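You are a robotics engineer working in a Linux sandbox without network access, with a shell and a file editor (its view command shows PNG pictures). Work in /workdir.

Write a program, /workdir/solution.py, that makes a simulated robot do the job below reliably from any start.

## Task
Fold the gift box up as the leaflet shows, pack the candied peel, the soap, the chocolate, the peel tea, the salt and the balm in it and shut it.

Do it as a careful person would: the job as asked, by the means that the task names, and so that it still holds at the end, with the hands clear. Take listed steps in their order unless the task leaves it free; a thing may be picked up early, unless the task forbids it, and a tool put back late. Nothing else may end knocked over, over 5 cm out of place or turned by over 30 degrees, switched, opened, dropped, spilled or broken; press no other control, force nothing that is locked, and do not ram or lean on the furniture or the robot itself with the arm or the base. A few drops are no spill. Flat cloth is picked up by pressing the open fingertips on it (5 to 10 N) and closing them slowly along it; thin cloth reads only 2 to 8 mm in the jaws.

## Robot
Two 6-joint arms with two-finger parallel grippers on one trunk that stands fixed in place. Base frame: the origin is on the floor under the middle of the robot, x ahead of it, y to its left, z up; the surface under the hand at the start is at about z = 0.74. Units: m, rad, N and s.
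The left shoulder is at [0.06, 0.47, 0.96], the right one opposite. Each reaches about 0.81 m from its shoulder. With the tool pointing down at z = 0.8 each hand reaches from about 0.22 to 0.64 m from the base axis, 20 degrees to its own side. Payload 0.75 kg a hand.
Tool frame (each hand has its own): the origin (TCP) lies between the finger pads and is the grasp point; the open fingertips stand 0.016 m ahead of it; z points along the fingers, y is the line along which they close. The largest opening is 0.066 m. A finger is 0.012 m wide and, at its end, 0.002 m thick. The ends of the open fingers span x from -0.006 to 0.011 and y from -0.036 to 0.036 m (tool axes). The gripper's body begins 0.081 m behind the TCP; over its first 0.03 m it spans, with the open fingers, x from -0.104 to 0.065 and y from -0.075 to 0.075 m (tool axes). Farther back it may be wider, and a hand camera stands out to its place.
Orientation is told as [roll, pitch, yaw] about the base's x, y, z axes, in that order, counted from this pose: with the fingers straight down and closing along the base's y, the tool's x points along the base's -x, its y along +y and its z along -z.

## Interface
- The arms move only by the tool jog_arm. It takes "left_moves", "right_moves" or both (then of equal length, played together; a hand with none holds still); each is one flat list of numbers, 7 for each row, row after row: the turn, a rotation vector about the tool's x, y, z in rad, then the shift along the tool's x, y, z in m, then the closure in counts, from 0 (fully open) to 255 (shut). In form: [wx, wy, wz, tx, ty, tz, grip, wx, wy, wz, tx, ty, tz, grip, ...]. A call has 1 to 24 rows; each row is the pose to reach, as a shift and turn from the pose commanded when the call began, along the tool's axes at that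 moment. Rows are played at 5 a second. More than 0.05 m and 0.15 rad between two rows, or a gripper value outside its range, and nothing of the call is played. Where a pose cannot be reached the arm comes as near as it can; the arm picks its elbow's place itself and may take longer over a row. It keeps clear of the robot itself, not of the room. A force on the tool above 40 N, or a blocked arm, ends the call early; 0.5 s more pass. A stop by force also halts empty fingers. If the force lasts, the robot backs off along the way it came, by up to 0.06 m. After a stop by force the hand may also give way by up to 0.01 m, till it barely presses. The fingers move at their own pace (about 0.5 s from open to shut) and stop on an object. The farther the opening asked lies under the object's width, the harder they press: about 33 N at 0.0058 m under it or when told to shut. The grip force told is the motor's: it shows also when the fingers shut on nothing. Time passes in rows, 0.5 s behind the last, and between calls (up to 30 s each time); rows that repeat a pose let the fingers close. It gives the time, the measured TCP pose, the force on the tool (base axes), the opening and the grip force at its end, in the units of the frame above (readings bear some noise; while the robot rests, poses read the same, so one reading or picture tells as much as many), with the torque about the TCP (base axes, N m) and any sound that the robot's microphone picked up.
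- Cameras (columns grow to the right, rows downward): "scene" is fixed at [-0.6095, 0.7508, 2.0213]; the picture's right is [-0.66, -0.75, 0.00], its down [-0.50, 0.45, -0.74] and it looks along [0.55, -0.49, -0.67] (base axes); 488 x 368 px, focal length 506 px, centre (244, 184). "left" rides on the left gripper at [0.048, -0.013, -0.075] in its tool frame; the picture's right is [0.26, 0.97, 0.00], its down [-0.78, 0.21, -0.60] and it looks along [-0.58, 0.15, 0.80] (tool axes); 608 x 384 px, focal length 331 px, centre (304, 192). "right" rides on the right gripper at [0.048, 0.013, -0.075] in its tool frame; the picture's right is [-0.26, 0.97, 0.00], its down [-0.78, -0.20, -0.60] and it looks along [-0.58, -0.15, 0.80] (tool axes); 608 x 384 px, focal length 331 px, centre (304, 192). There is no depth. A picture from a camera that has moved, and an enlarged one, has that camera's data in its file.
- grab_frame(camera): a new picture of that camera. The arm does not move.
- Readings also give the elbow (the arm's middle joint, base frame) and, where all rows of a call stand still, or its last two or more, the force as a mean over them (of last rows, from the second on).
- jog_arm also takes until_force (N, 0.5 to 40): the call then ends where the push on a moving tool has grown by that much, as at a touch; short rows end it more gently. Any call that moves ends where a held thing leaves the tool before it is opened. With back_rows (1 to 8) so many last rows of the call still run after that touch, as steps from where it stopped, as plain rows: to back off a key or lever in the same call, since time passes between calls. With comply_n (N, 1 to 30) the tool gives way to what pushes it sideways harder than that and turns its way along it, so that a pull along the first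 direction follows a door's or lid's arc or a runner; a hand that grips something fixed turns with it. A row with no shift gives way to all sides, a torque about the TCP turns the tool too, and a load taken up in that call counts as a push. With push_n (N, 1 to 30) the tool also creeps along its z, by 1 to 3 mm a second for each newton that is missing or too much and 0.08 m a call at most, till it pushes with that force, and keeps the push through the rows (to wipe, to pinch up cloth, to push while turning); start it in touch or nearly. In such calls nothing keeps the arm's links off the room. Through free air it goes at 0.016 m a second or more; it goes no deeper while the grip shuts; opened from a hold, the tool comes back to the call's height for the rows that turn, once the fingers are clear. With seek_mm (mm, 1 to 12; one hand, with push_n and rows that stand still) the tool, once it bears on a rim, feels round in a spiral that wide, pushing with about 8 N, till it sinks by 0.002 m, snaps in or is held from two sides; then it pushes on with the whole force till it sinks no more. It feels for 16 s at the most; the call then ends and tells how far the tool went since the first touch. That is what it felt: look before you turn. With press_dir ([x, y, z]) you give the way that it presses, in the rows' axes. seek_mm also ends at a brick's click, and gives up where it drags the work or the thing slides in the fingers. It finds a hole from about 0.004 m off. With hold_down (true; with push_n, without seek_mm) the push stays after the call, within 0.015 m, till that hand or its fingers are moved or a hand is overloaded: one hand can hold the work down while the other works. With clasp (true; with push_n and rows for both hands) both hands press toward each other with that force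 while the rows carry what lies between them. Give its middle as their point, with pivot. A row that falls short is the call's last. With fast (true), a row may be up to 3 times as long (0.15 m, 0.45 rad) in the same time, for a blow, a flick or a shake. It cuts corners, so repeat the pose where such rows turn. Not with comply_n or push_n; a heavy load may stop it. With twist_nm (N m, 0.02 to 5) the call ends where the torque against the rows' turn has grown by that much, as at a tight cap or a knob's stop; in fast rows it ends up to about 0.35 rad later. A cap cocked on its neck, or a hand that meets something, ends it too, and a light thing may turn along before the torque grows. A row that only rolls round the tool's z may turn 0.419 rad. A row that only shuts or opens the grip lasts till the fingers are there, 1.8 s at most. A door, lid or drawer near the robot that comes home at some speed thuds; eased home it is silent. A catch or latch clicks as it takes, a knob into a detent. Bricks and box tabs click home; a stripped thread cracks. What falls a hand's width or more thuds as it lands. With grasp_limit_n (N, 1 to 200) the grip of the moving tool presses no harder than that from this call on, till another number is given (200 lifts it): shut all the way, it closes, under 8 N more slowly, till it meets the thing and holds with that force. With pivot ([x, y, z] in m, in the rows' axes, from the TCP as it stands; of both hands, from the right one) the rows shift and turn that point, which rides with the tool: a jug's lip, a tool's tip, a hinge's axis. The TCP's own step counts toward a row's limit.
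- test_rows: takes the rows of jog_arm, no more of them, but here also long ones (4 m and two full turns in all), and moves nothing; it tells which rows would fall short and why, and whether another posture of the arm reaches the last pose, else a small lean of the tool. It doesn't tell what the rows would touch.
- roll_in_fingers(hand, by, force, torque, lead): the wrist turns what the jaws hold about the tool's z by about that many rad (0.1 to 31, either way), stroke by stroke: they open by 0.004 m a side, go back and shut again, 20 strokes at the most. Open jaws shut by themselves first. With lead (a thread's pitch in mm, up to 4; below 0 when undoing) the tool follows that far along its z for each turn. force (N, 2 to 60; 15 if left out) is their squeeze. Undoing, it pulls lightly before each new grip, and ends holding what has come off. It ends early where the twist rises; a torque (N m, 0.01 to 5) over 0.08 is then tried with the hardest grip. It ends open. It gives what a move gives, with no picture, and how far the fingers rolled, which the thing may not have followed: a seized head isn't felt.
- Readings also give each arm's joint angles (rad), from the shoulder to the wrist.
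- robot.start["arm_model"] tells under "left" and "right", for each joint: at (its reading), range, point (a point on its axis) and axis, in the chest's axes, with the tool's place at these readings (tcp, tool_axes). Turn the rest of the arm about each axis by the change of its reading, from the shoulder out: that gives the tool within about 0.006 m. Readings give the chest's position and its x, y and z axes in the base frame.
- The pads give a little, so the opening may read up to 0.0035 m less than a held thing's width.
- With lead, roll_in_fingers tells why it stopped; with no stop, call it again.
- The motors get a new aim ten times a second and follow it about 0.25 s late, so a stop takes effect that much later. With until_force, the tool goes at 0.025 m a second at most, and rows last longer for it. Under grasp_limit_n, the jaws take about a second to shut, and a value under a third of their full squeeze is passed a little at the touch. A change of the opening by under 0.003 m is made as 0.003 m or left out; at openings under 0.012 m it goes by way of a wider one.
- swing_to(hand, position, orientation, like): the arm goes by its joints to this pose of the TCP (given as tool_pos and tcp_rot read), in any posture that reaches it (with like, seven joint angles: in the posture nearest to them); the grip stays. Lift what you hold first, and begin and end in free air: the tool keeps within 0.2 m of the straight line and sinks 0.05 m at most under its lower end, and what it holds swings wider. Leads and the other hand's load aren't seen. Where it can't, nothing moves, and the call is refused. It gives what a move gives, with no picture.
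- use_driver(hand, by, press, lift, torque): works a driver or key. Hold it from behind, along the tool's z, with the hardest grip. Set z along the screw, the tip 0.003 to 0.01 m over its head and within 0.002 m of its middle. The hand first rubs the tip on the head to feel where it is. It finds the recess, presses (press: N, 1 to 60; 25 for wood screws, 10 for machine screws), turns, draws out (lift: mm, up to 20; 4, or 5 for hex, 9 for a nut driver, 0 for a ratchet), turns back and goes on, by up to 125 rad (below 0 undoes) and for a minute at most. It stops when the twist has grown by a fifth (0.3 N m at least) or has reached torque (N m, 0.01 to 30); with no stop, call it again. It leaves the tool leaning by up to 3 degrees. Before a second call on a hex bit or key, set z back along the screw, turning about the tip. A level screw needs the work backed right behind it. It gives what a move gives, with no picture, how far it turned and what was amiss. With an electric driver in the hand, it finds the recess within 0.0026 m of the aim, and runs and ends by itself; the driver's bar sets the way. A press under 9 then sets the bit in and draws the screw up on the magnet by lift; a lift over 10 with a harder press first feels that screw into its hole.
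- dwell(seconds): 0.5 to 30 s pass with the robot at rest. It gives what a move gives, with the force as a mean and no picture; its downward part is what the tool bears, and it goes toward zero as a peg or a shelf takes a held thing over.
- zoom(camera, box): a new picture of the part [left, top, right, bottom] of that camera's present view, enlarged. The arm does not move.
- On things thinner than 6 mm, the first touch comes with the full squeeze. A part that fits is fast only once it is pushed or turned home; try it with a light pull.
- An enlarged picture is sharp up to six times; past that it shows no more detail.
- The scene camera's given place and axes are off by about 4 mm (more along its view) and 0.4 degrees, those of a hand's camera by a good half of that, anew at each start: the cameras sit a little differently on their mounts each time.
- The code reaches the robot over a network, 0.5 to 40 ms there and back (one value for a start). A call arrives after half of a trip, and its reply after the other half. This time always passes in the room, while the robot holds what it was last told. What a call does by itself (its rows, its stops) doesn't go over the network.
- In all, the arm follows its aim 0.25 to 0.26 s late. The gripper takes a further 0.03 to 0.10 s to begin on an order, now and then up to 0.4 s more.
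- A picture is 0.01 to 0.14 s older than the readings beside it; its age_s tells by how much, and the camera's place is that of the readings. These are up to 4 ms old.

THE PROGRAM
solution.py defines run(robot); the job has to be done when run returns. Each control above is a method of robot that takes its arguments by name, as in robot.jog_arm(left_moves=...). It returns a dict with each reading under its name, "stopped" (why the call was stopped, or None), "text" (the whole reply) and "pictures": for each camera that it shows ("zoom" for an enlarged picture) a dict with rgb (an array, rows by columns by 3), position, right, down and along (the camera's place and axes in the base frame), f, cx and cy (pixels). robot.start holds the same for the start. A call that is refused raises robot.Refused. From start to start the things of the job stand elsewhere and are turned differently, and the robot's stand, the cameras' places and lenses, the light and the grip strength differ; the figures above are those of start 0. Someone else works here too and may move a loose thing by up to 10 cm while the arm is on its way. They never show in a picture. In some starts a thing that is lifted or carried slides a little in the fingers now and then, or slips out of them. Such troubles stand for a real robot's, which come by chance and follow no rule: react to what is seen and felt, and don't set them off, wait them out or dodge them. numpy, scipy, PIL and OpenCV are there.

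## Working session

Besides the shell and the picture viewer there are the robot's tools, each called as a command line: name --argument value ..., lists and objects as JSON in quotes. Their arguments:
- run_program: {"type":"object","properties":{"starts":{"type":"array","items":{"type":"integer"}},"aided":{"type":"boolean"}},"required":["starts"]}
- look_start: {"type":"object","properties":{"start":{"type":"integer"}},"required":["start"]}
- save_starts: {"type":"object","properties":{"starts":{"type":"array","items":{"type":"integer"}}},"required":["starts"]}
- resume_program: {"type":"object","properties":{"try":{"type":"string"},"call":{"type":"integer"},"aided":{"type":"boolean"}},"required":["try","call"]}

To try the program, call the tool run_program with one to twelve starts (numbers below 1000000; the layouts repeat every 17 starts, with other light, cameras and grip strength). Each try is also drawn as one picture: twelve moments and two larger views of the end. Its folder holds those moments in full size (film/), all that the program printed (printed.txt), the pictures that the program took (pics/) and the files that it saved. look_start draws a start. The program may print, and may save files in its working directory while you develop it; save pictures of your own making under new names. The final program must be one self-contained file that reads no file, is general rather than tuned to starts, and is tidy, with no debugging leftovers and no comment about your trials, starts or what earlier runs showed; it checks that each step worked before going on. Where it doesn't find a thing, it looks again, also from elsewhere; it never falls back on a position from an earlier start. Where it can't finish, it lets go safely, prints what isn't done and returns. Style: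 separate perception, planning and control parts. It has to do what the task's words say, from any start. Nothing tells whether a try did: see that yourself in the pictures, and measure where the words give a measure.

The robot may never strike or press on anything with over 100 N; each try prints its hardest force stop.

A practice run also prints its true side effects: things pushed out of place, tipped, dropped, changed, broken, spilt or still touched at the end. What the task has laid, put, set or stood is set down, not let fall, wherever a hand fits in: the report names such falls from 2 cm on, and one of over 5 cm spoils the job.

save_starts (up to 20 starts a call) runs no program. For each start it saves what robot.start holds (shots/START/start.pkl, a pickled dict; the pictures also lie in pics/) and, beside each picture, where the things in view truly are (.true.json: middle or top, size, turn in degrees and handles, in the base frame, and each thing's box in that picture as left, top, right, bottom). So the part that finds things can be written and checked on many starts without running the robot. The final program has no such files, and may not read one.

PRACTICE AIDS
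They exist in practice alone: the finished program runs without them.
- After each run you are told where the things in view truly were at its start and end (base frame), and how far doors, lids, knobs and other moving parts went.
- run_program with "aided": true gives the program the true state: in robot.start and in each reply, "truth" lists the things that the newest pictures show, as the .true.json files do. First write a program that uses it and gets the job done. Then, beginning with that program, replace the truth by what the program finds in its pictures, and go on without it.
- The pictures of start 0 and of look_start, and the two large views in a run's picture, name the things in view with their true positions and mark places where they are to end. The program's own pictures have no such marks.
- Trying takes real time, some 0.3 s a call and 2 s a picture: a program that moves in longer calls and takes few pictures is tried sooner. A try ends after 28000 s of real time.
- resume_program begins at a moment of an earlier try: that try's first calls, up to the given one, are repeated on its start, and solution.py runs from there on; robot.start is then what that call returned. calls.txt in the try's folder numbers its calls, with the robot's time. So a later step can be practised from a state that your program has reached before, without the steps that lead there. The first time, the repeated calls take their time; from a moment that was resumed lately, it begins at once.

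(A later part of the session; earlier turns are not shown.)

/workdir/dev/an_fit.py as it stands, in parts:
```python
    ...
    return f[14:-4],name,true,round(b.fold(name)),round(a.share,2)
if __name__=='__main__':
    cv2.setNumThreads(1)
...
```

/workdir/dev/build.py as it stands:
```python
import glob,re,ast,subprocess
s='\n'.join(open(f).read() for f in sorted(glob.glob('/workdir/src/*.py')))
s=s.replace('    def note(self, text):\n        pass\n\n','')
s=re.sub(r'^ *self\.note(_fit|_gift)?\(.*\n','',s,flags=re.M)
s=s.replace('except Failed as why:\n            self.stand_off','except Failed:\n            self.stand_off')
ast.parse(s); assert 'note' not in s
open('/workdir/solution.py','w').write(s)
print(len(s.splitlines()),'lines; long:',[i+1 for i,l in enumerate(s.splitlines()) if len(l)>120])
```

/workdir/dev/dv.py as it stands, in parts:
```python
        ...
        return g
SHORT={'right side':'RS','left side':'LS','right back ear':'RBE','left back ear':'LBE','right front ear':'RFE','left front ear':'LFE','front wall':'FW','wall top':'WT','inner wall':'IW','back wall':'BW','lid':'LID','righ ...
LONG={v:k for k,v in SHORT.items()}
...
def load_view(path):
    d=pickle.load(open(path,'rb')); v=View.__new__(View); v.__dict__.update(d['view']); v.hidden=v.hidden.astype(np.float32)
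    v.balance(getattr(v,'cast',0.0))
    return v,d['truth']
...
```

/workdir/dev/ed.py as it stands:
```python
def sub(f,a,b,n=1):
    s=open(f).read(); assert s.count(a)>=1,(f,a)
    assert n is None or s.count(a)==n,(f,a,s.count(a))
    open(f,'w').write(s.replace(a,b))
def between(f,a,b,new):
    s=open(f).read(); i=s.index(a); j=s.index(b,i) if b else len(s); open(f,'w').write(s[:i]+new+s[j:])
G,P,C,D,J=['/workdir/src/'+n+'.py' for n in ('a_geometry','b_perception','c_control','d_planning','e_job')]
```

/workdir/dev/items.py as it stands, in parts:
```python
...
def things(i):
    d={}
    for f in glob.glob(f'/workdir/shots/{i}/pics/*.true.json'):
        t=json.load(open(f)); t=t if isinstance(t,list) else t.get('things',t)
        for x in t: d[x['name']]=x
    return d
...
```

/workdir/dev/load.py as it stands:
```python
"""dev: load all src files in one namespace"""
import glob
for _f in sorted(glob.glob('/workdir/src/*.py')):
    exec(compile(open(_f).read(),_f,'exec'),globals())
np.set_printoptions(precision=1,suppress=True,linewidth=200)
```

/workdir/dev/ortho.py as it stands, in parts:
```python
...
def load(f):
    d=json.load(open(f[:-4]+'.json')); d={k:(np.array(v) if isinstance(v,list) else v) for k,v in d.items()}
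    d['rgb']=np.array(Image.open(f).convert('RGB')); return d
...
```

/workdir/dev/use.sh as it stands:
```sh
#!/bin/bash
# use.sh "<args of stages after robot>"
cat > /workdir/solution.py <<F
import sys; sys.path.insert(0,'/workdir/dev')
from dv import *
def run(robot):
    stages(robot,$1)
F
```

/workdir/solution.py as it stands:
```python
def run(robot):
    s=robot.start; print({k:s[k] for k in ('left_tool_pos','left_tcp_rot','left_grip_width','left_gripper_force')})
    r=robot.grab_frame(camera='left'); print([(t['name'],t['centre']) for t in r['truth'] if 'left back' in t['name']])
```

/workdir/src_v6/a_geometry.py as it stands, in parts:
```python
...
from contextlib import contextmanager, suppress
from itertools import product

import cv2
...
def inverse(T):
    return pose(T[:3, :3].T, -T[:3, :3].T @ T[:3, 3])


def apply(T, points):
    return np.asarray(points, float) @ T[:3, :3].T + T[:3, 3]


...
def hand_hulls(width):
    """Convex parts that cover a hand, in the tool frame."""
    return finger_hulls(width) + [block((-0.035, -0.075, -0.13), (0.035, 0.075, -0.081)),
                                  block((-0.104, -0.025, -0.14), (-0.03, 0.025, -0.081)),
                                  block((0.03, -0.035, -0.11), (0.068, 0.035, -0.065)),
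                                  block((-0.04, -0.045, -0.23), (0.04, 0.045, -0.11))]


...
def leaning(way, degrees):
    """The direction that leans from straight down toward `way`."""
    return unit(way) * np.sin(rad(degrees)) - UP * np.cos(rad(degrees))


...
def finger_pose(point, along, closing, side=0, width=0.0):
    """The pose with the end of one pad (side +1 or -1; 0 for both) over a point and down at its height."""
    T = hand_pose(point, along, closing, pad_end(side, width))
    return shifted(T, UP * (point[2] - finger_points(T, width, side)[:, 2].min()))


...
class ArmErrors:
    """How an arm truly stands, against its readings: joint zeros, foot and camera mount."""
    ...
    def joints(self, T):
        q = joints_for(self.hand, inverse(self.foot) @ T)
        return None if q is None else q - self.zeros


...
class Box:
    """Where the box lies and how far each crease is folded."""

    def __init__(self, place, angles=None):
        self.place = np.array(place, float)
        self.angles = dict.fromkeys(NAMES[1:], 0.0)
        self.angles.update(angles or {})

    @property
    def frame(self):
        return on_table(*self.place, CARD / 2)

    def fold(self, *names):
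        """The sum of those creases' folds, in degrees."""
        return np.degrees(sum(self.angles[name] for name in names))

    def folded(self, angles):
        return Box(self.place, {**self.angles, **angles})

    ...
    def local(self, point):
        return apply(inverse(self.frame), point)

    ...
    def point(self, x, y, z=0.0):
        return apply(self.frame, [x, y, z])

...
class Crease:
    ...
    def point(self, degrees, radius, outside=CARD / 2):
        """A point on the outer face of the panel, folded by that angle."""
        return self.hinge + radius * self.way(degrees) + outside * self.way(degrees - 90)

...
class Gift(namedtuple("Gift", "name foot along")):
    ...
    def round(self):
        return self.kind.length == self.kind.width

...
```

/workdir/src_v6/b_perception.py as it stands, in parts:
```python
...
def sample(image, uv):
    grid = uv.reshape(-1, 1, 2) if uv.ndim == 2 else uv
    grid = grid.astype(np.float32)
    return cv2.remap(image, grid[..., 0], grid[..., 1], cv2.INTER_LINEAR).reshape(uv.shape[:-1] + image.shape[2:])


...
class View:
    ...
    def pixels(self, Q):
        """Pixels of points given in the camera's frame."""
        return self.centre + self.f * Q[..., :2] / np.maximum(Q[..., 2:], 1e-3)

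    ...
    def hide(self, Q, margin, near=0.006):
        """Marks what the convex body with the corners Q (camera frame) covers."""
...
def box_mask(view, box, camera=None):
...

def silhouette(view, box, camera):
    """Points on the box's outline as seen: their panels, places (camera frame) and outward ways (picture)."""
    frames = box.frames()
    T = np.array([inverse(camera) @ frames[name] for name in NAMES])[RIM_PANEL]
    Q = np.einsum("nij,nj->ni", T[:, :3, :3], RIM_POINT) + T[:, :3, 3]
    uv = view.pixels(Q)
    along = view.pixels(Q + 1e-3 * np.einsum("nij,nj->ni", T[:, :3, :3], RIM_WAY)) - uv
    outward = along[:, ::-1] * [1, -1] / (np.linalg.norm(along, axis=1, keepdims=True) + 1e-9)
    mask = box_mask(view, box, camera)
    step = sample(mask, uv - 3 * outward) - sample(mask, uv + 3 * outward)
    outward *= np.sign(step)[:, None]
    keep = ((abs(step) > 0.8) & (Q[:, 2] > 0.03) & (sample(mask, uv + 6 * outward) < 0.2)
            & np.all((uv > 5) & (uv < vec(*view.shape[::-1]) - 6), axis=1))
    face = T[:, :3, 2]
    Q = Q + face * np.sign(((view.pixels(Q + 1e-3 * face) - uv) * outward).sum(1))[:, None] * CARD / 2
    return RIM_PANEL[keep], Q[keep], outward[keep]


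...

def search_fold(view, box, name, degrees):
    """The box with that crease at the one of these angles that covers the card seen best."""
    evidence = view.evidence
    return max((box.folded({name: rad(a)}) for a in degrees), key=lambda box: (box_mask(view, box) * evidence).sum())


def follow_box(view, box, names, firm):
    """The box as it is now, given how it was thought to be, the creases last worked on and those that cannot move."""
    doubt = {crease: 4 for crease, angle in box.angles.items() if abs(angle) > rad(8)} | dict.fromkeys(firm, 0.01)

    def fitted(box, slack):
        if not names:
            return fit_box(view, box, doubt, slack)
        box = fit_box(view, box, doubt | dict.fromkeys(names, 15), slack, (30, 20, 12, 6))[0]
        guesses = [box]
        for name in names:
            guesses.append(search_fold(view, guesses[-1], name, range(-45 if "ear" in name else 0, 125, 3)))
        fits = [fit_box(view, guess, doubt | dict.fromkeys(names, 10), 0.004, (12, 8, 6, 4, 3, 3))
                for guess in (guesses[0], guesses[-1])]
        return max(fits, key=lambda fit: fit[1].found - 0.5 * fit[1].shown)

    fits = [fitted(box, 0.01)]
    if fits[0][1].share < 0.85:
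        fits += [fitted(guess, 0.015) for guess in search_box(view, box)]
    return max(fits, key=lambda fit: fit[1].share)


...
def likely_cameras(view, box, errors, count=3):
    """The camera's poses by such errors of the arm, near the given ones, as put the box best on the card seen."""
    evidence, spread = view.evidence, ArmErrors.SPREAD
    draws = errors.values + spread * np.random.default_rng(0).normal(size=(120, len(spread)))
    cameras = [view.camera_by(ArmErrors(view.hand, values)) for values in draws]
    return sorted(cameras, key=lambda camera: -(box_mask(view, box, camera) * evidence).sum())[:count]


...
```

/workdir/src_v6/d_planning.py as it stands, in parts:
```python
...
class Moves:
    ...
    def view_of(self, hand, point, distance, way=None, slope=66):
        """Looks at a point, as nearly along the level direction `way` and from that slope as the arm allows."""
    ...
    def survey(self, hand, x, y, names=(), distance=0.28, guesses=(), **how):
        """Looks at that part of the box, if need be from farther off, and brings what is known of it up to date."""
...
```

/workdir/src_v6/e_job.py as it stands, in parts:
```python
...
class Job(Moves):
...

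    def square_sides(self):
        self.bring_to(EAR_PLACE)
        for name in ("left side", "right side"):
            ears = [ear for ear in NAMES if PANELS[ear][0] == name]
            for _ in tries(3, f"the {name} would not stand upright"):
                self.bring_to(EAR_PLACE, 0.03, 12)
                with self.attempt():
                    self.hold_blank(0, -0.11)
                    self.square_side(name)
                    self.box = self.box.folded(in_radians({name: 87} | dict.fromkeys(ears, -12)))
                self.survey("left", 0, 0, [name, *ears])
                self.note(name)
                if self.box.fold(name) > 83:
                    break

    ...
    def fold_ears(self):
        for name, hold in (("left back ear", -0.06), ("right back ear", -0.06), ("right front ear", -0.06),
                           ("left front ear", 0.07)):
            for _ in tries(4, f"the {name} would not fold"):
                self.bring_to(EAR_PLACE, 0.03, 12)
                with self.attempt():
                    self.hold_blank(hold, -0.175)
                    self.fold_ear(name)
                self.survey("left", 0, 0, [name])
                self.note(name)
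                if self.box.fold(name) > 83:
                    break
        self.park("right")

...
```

View /workdir/m.png

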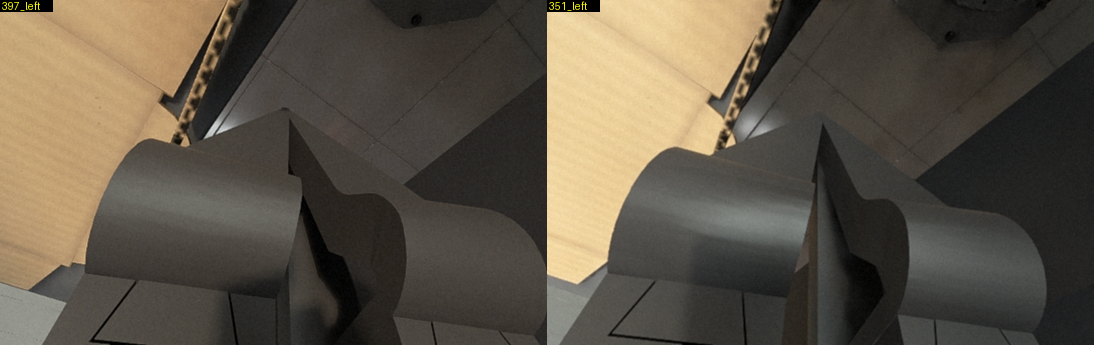

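```bash
cd /workdir/dev && cat > an_vp.py <<'EOF'
from dv import *
import glob,copy
n,S=pickle.load(open('/workdir/runs/110_start304/square_sides.pkl','rb'))
J=Job(S['B']); J.box=S['box']; L,R=J.arms['left'],J.arms['right']
v0,_=load_view(sorted(glob.glob('/workdir/runs/110_start304/view*.pkl'))[1])
got={}
J.go_over=lambda h,T,w,*a:got.update(T=T); J.body.look=lambda h:None
def view(x,y,hold,d=0.28,**how):
    J.view_of('left',J.box.point(x,y),d,**how); v=copy.copy(v0); v.hidden=v0.hidden.copy(); v.camera=got['T']@L.told_mount
    T=finger_pose(J.box.point(*hold,CARD/2),leaning(vec(0,1,0),38),vec(0,1,0))
    for h in hand_hulls(0): v.hide(apply(inverse(v.camera)@T,h),6)
    return v
def count(v,box):
    p,Q,o=silhouette(v,box,v.camera); vis=sample(1-v.hidden,v.pixels(Q))>0.99
    return np.bincount(p[vis],minlength=len(NAMES))
E=['left back ear','right back ear','right front ear','left front ear']
def row(x,y,hold,d,wn):
    how={} if wn=='out' else dict(way=J.box.way(*wn))
    v=view(x,y,hold,d,**how); c=count(v,J.box); c2=count(v,J.box.folded({e:rad(87) for e in E}))
    return f"{wn} ({x},{y}) d={d} ears {[int(c[NAMES.index(e)]) for e in E]} folded {[int(c2[NAMES.index(e)]) for e in E]} LS {c[2]} RS {c[1]} all {c.sum()}/{c2.sum()} cam {np.round(J.box.local(v.camera[:3,3])*1000).astype(int)} q {L.errors.joints(got['T'])}"
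if __name__=='__main__':
    for a in [(0,0,0.28,'out'),(-0.05,0.03,0.28,'out'),(-0.08,0.08,0.28,'out'),(-0.08,-0.08,0.28,'out'),(-0.05,0,0.34,'out'),(-0.04,0.06,0.3,'out'),(0,-0.08,0.28,'out'),
          (0,0,0.28,(0,-1)),(0,-0.05,0.28,(0,-1)),(0,0,0.33,(0,-1)),(0,-0.04,0.33,(0,-1)),(-0.04,0,0.3,(0,-1)),(-0.05,0.05,0.28,(0,-1)),(-0.05,-0.08,0.28,(0,-1)),(-0.05,-0.03,0.3,(0,-1))]:
        print(row(a[0],a[1],(-0.06,-0.175),*a[2:])); print('     hold right:',row(a[0],a[1],(0.07,-0.175),*a[2:]).split('ears')[1][:18],' hold mid:',row(a[0],a[1],(0.0,-0.11),*a[2:]).split('ears')[1][:18])
EOF
python3 an_vp.py
```

```text
out (0,0) d=0.28 ears [0, 23, 32, 0] folded [0, 0, 8, 0] LS 15 RS 26 all 174/123 cam [-87  74 256] q [ 0.7  0.1  2.  -0.   1.2 -0.3]
     hold right:  [0, 23, 32, 0] fo  hold mid:  [0, 23, 32, 0] fo
out (-0.05,0.03) d=0.28 ears [10, 0, 32, 0] folded [2, 0, 10, 0] LS 34 RS 28 all 206/179 cam [-135  106  256] q [ 0.8 -0.1  2.2 -0.   1.1 -0.3]
     hold right:  [10, 0, 32, 0] fo  hold mid:  [10, 0, 32, 0] fo
out (-0.08,0.08) d=0.28 ears [22, 1, 31, 0] folded [0, 14, 11, 0] LS 38 RS 40 all 241/231 cam [-169  151  256] q [ 0.7 -0.3  2.4 -0.   1.1 -0.3]
     hold right:  [22, 1, 31, 0] fo  hold mid:  [22, 1, 31, 0] fo
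out (-0.08,-0.08) d=0.28 ears [0, 0, 0, 25] folded [0, 0, 0, 0] LS 26 RS 5 all 143/133 cam [-143   15  256] q [ 1.   0.1  2.  -0.   1.2 -0.3]
     hold right:  [0, 0, 0, 25] fol  hold mid:  [0, 0, 0, 25] fol
out (-0.05,0) d=0.34 ears [7, 13, 30, 13] folded [0, 0, 9, 2] LS 42 RS 22 all 267/234 cam [-147   98  311] q [ 0.8 -0.2  2.1 -0.   1.3 -0.3]
     hold right:  [7, 13, 30, 13] f  hold mid:  [7, 13, 30, 13] f
out (-0.04,0.06) d=0.3 ears [25, 1, 31, 0] folded [2, 14, 9, 0] LS 22 RS 39 all 215/201 cam [-138  133  274] q [ 0.7 -0.2  2.2 -0.   1.2 -0.3]
     hold right:  [25, 1, 31, 0] fo  hold mid:  [25, 1, 31, 0] fo
out (0,-0.08) d=0.28 ears [0, 8, 33, 6] folded [0, 8, 9, 2] LS 12 RS 20 all 142/112 cam [-76   5 256] q [ 0.9  0.2  1.8 -0.   1.2 -0.3]
     hold right:  [0, 8, 33, 6] fol  hold mid:  [0, 8, 33, 6] fol
(0, -1) (0,0) d=0.28 ears [5, 7, 3, 27] folded [13, 13, 3, 5] LS 16 RS 18 all 156/165 cam [  0 114 256] q [ 0.6  0.1  1.9 -0.1  1.2 -1.3]
     hold right:  [5, 7, 3, 27] fol  hold mid:  [5, 7, 3, 27] fol
(0, -1) (0,-0.05) d=0.28 ears [0, 0, 0, 26] folded [0, 0, 0, 5] LS 9 RS 20 all 124/101 cam [  0  64 256] q [ 0.7  0.2  1.8 -0.1  1.2 -1.1]
     hold right:  [0, 0, 0, 26] fol  hold mid:  [0, 0, 0, 26] fol
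(0, -1) (0,0) d=0.33 ears [11, 14, 10, 25] folded [13, 12, 3, 5] LS 21 RS 22 all 187/181 cam [  0 134 301] q [ 0.6  0.   1.8 -0.1  1.3 -1.3]
     hold right:  [11, 14, 10, 25]   hold mid:  [11, 14, 10, 25] 
(0, -1) (0,-0.04) d=0.33 ears [0, 0, 0, 25] folded [0, 0, 2, 4] LS 19 RS 23 all 143/118 cam [  0  94 301] q [ 0.6  0.1  1.8 -0.1  1.3 -1.2]
     hold right:  [0, 0, 0, 25] fol  hold mid:  [0, 0, 0, 25] fol
(0, -1) (-0.04,0) d=0.3 ears [6, 10, 0, 18] folded [12, 13, 0, 4] LS 38 RS 19 all 153/176 cam [-40 122 274] q [ 0.7 -0.   2.  -0.1  1.2 -1.2]
     hold right:  [6, 10, 0, 18] fo  hold mid:  [6, 10, 0, 18] fo
(0, -1) (-0.05,0.05) d=0.28 ears [32, 35, 0, 9] folded [12, 12, 0, 4] LS 41 RS 9 all 215/190 cam [-50 164 256] q [ 0.6 -0.1  2.2 -0.1  1.1 -1.3]
     hold right:  [32, 35, 0, 9] fo  hold mid:  [32, 35, 0, 9] fo
(0, -1) (-0.05,-0.08) d=0.28 ears [0, 0, 4, 25] folded [0, 0, 1, 3] LS 25 RS 24 all 126/101 cam [-50  34 256] q [ 0.9  0.2  1.8 -0.1  1.2 -1. ]
     hold right:  [0, 0, 4, 25] fol  hold mid:  [0, 0, 4, 25] fol
(0, -1) (-0.05,-0.03) d=0.3 ears [0, 0, 0, 17] folded [0, 0, 0, 3] LS 41 RS 26 all 135/118 cam [-50  92 274] q [ 0.7  0.   2.  -0.1  1.2 -1.1]
     hold right:  [0, 0, 0, 17] fol  hold mid:  [0, 0, 0, 17] fol
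```

```bash
cd /workdir/dev && cat > an_vp2.py <<'EOF'
from an_vp import *
res=[]
for x,y,d,wn in product((-0.04,-0.02,0,0.02),(0,0.015,0.03,0.045),(0.3,0.33,0.36),((0,-1),(0.2,-1),(0.4,-1),(0.7,-1))):
    v=view(x,y,(-0.06,-0.175),d,way=J.box.way(*wn)); c=count(v,J.box); res.append((min(c[NAMES.index(e)] for e in E),x,y,d,wn))
for dd in (0.3,0.33,0.36):
    for m,x,y,d,wn in sorted([r for r in res if r[3]==dd],reverse=True)[:3]: print(row(x,y,(-0.06,-0.175),d,wn))
EOF
python3 an_vp2.py
```

```text
(0, -1) (0.02,0.045) d=0.3 ears [25, 34, 23, 26] folded [0, 12, 5, 6] LS 17 RS 33 all 261/176 cam [ 20 167 274] q [ 0.4  0.1  1.9 -0.1  1.2 -1.4]
(0.4, -1) (-0.04,0.045) d=0.3 ears [20, 29, 30, 25] folded [12, 0, 8, 6] LS 37 RS 17 all 267/208 cam [-85 158 274] q [ 0.6 -0.2  2.2 -0.1  1.2 -0.9]
(0.2, -1) (0,0.045) d=0.3 ears [17, 33, 17, 20] folded [5, 12, 6, 5] LS 16 RS 28 all 238/180 cam [-24 165 274] q [ 0.5 -0.   2.  -0.1  1.2 -1.2]
(0.4, -1) (-0.04,0.045) d=0.33 ears [32, 28, 28, 25] folded [12, 0, 7, 8] LS 42 RS 19 all 295/243 cam [-90 170 301] q [ 0.6 -0.2  2.1 -0.1  1.3 -0.9]
(0, -1) (0.02,0.03) d=0.33 ears [27, 34, 23, 24] folded [0, 12, 3, 5] LS 16 RS 43 all 262/183 cam [ 20 164 301] q [ 0.5  0.   1.8 -0.1  1.3 -1.4]
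(0, -1) (0.02,0.045) d=0.33 ears [23, 35, 20, 23] folded [0, 12, 4, 6] LS 21 RS 43 all 271/198 cam [ 20 179 301] q [ 0.4  0.   1.9 -0.1  1.3 -1.4]
(0.4, -1) (-0.04,0.045) d=0.36 ears [29, 26, 30, 32] folded [12, 0, 6, 12] LS 55 RS 22 all 329/279 cam [-94 181 329] q [ 0.5 -0.3  2.1 -0.1  1.4 -1. ]
(0.4, -1) (-0.04,0.03) d=0.36 ears [26, 30, 27, 28] folded [12, 3, 7, 12] LS 48 RS 19 all 300/263 cam [-94 166 329] q [ 0.6 -0.3  2.1 -0.1  1.4 -0.9]
(0, -1) (0.02,0.03) d=0.36 ears [25, 35, 22, 24] folded [0, 12, 3, 5] LS 20 RS 42 all 269/198 cam [ 20 176 329] q [ 0.4  0.   1.8 -0.1  1.4 -1.4]
```

```bash
cd /workdir/dev && python3 - <<'EOF'
from ed import *
between(P,"def search_fold(","def follow_box(",'''def search_fold(view, box, name, degrees):
    """The box with that crease at one of these angles, if it then covers the card seen clearly better."""
    best = max((box.folded({name: rad(a)}) for a in degrees), key=lambda guess: cover(view, guess))
    return best if cover(view, best) > cover(view, box) + 50 else box


''')
sub(P,'''def silhouette(view, box, camera):''','''def cover(view, box, camera=None):
    """How many pixels of card the box covers, less those of other things."""
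    return (box_mask(view, box, camera) * view.evidence).sum()


def silhouette(view, box, camera):''')
sub(P,'''    evidence = view.evidence
    return max((follow_box(view, guess, names, firm) for guess in guesses),
               key=lambda fit: (box_mask(view, fit[0]) * evidence).sum())
''','''    return max((follow_box(view, guess, names, firm) for guess in guesses), key=lambda fit: cover(view, fit[0]))
''')
sub(P,'''    evidence, spread = view.evidence, ArmErrors.SPREAD
    draws = errors.values + spread * np.random.default_rng(0).normal(size=(120, len(spread)))
''','''    draws = errors.values + ArmErrors.SPREAD * np.random.default_rng(0).normal(size=(120, len(errors.values)))
''')
sub(P,"key=lambda camera: -(box_mask(view, box, camera) * evidence).sum())","key=lambda camera: -cover(view, box, camera))")
sub(P,'''    @property
    def evidence(self):''','''    @cached_property
    def evidence(self):''')
sub(G,"from itertools import product\n","from functools import cached_property\nfrom itertools import product\n")
sub(J,'''    def square_sides(self):''','''    def check_sides(self, *names):
        """Looks at those creases from where both sides and all four ears are in sight."""
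        self.survey("left", -0.04, 0.045, names, 0.33, way=self.box.way(0.4, -1))

    def square_sides(self):''')
sub(J,'''self.survey("left", 0, 0, [name, *ears])''','''self.check_sides(name, *ears)''')
sub(J,'''self.survey("left", 0, 0, [name])''','''self.check_sides(name)''')
EOF
grep -n "evidence" ../src/*.py | cut -c1-150; python3 an_fit.py '104*' | cut -c1-150; cd .. && python3 dev/build.py && dev/use.sh "None"
```

```text
../src/b_perception.py:57:    def evidence(self):
../src/b_perception.py:151:    return (box_mask(view, box, camera) * view.evidence).sum()
../src/b_perception.py:246:    evidence = sample(view.evidence, view.pixels(Q)) * (Q[..., 2] > 0.02)
../src/b_perception.py:255:        score = cv2.matchTemplate(evidence, shape, cv2.TM_CCORR)
183 [1.6 2.9 8.9] 0.9522404371584702
('104_start218/view0731', 'lid flap', 51.8, 81, np.float64(0.9))
('104_start222/view0735', 'lid flap', 42.1, 66, np.float64(0.6))
2002 lines; long: []
```

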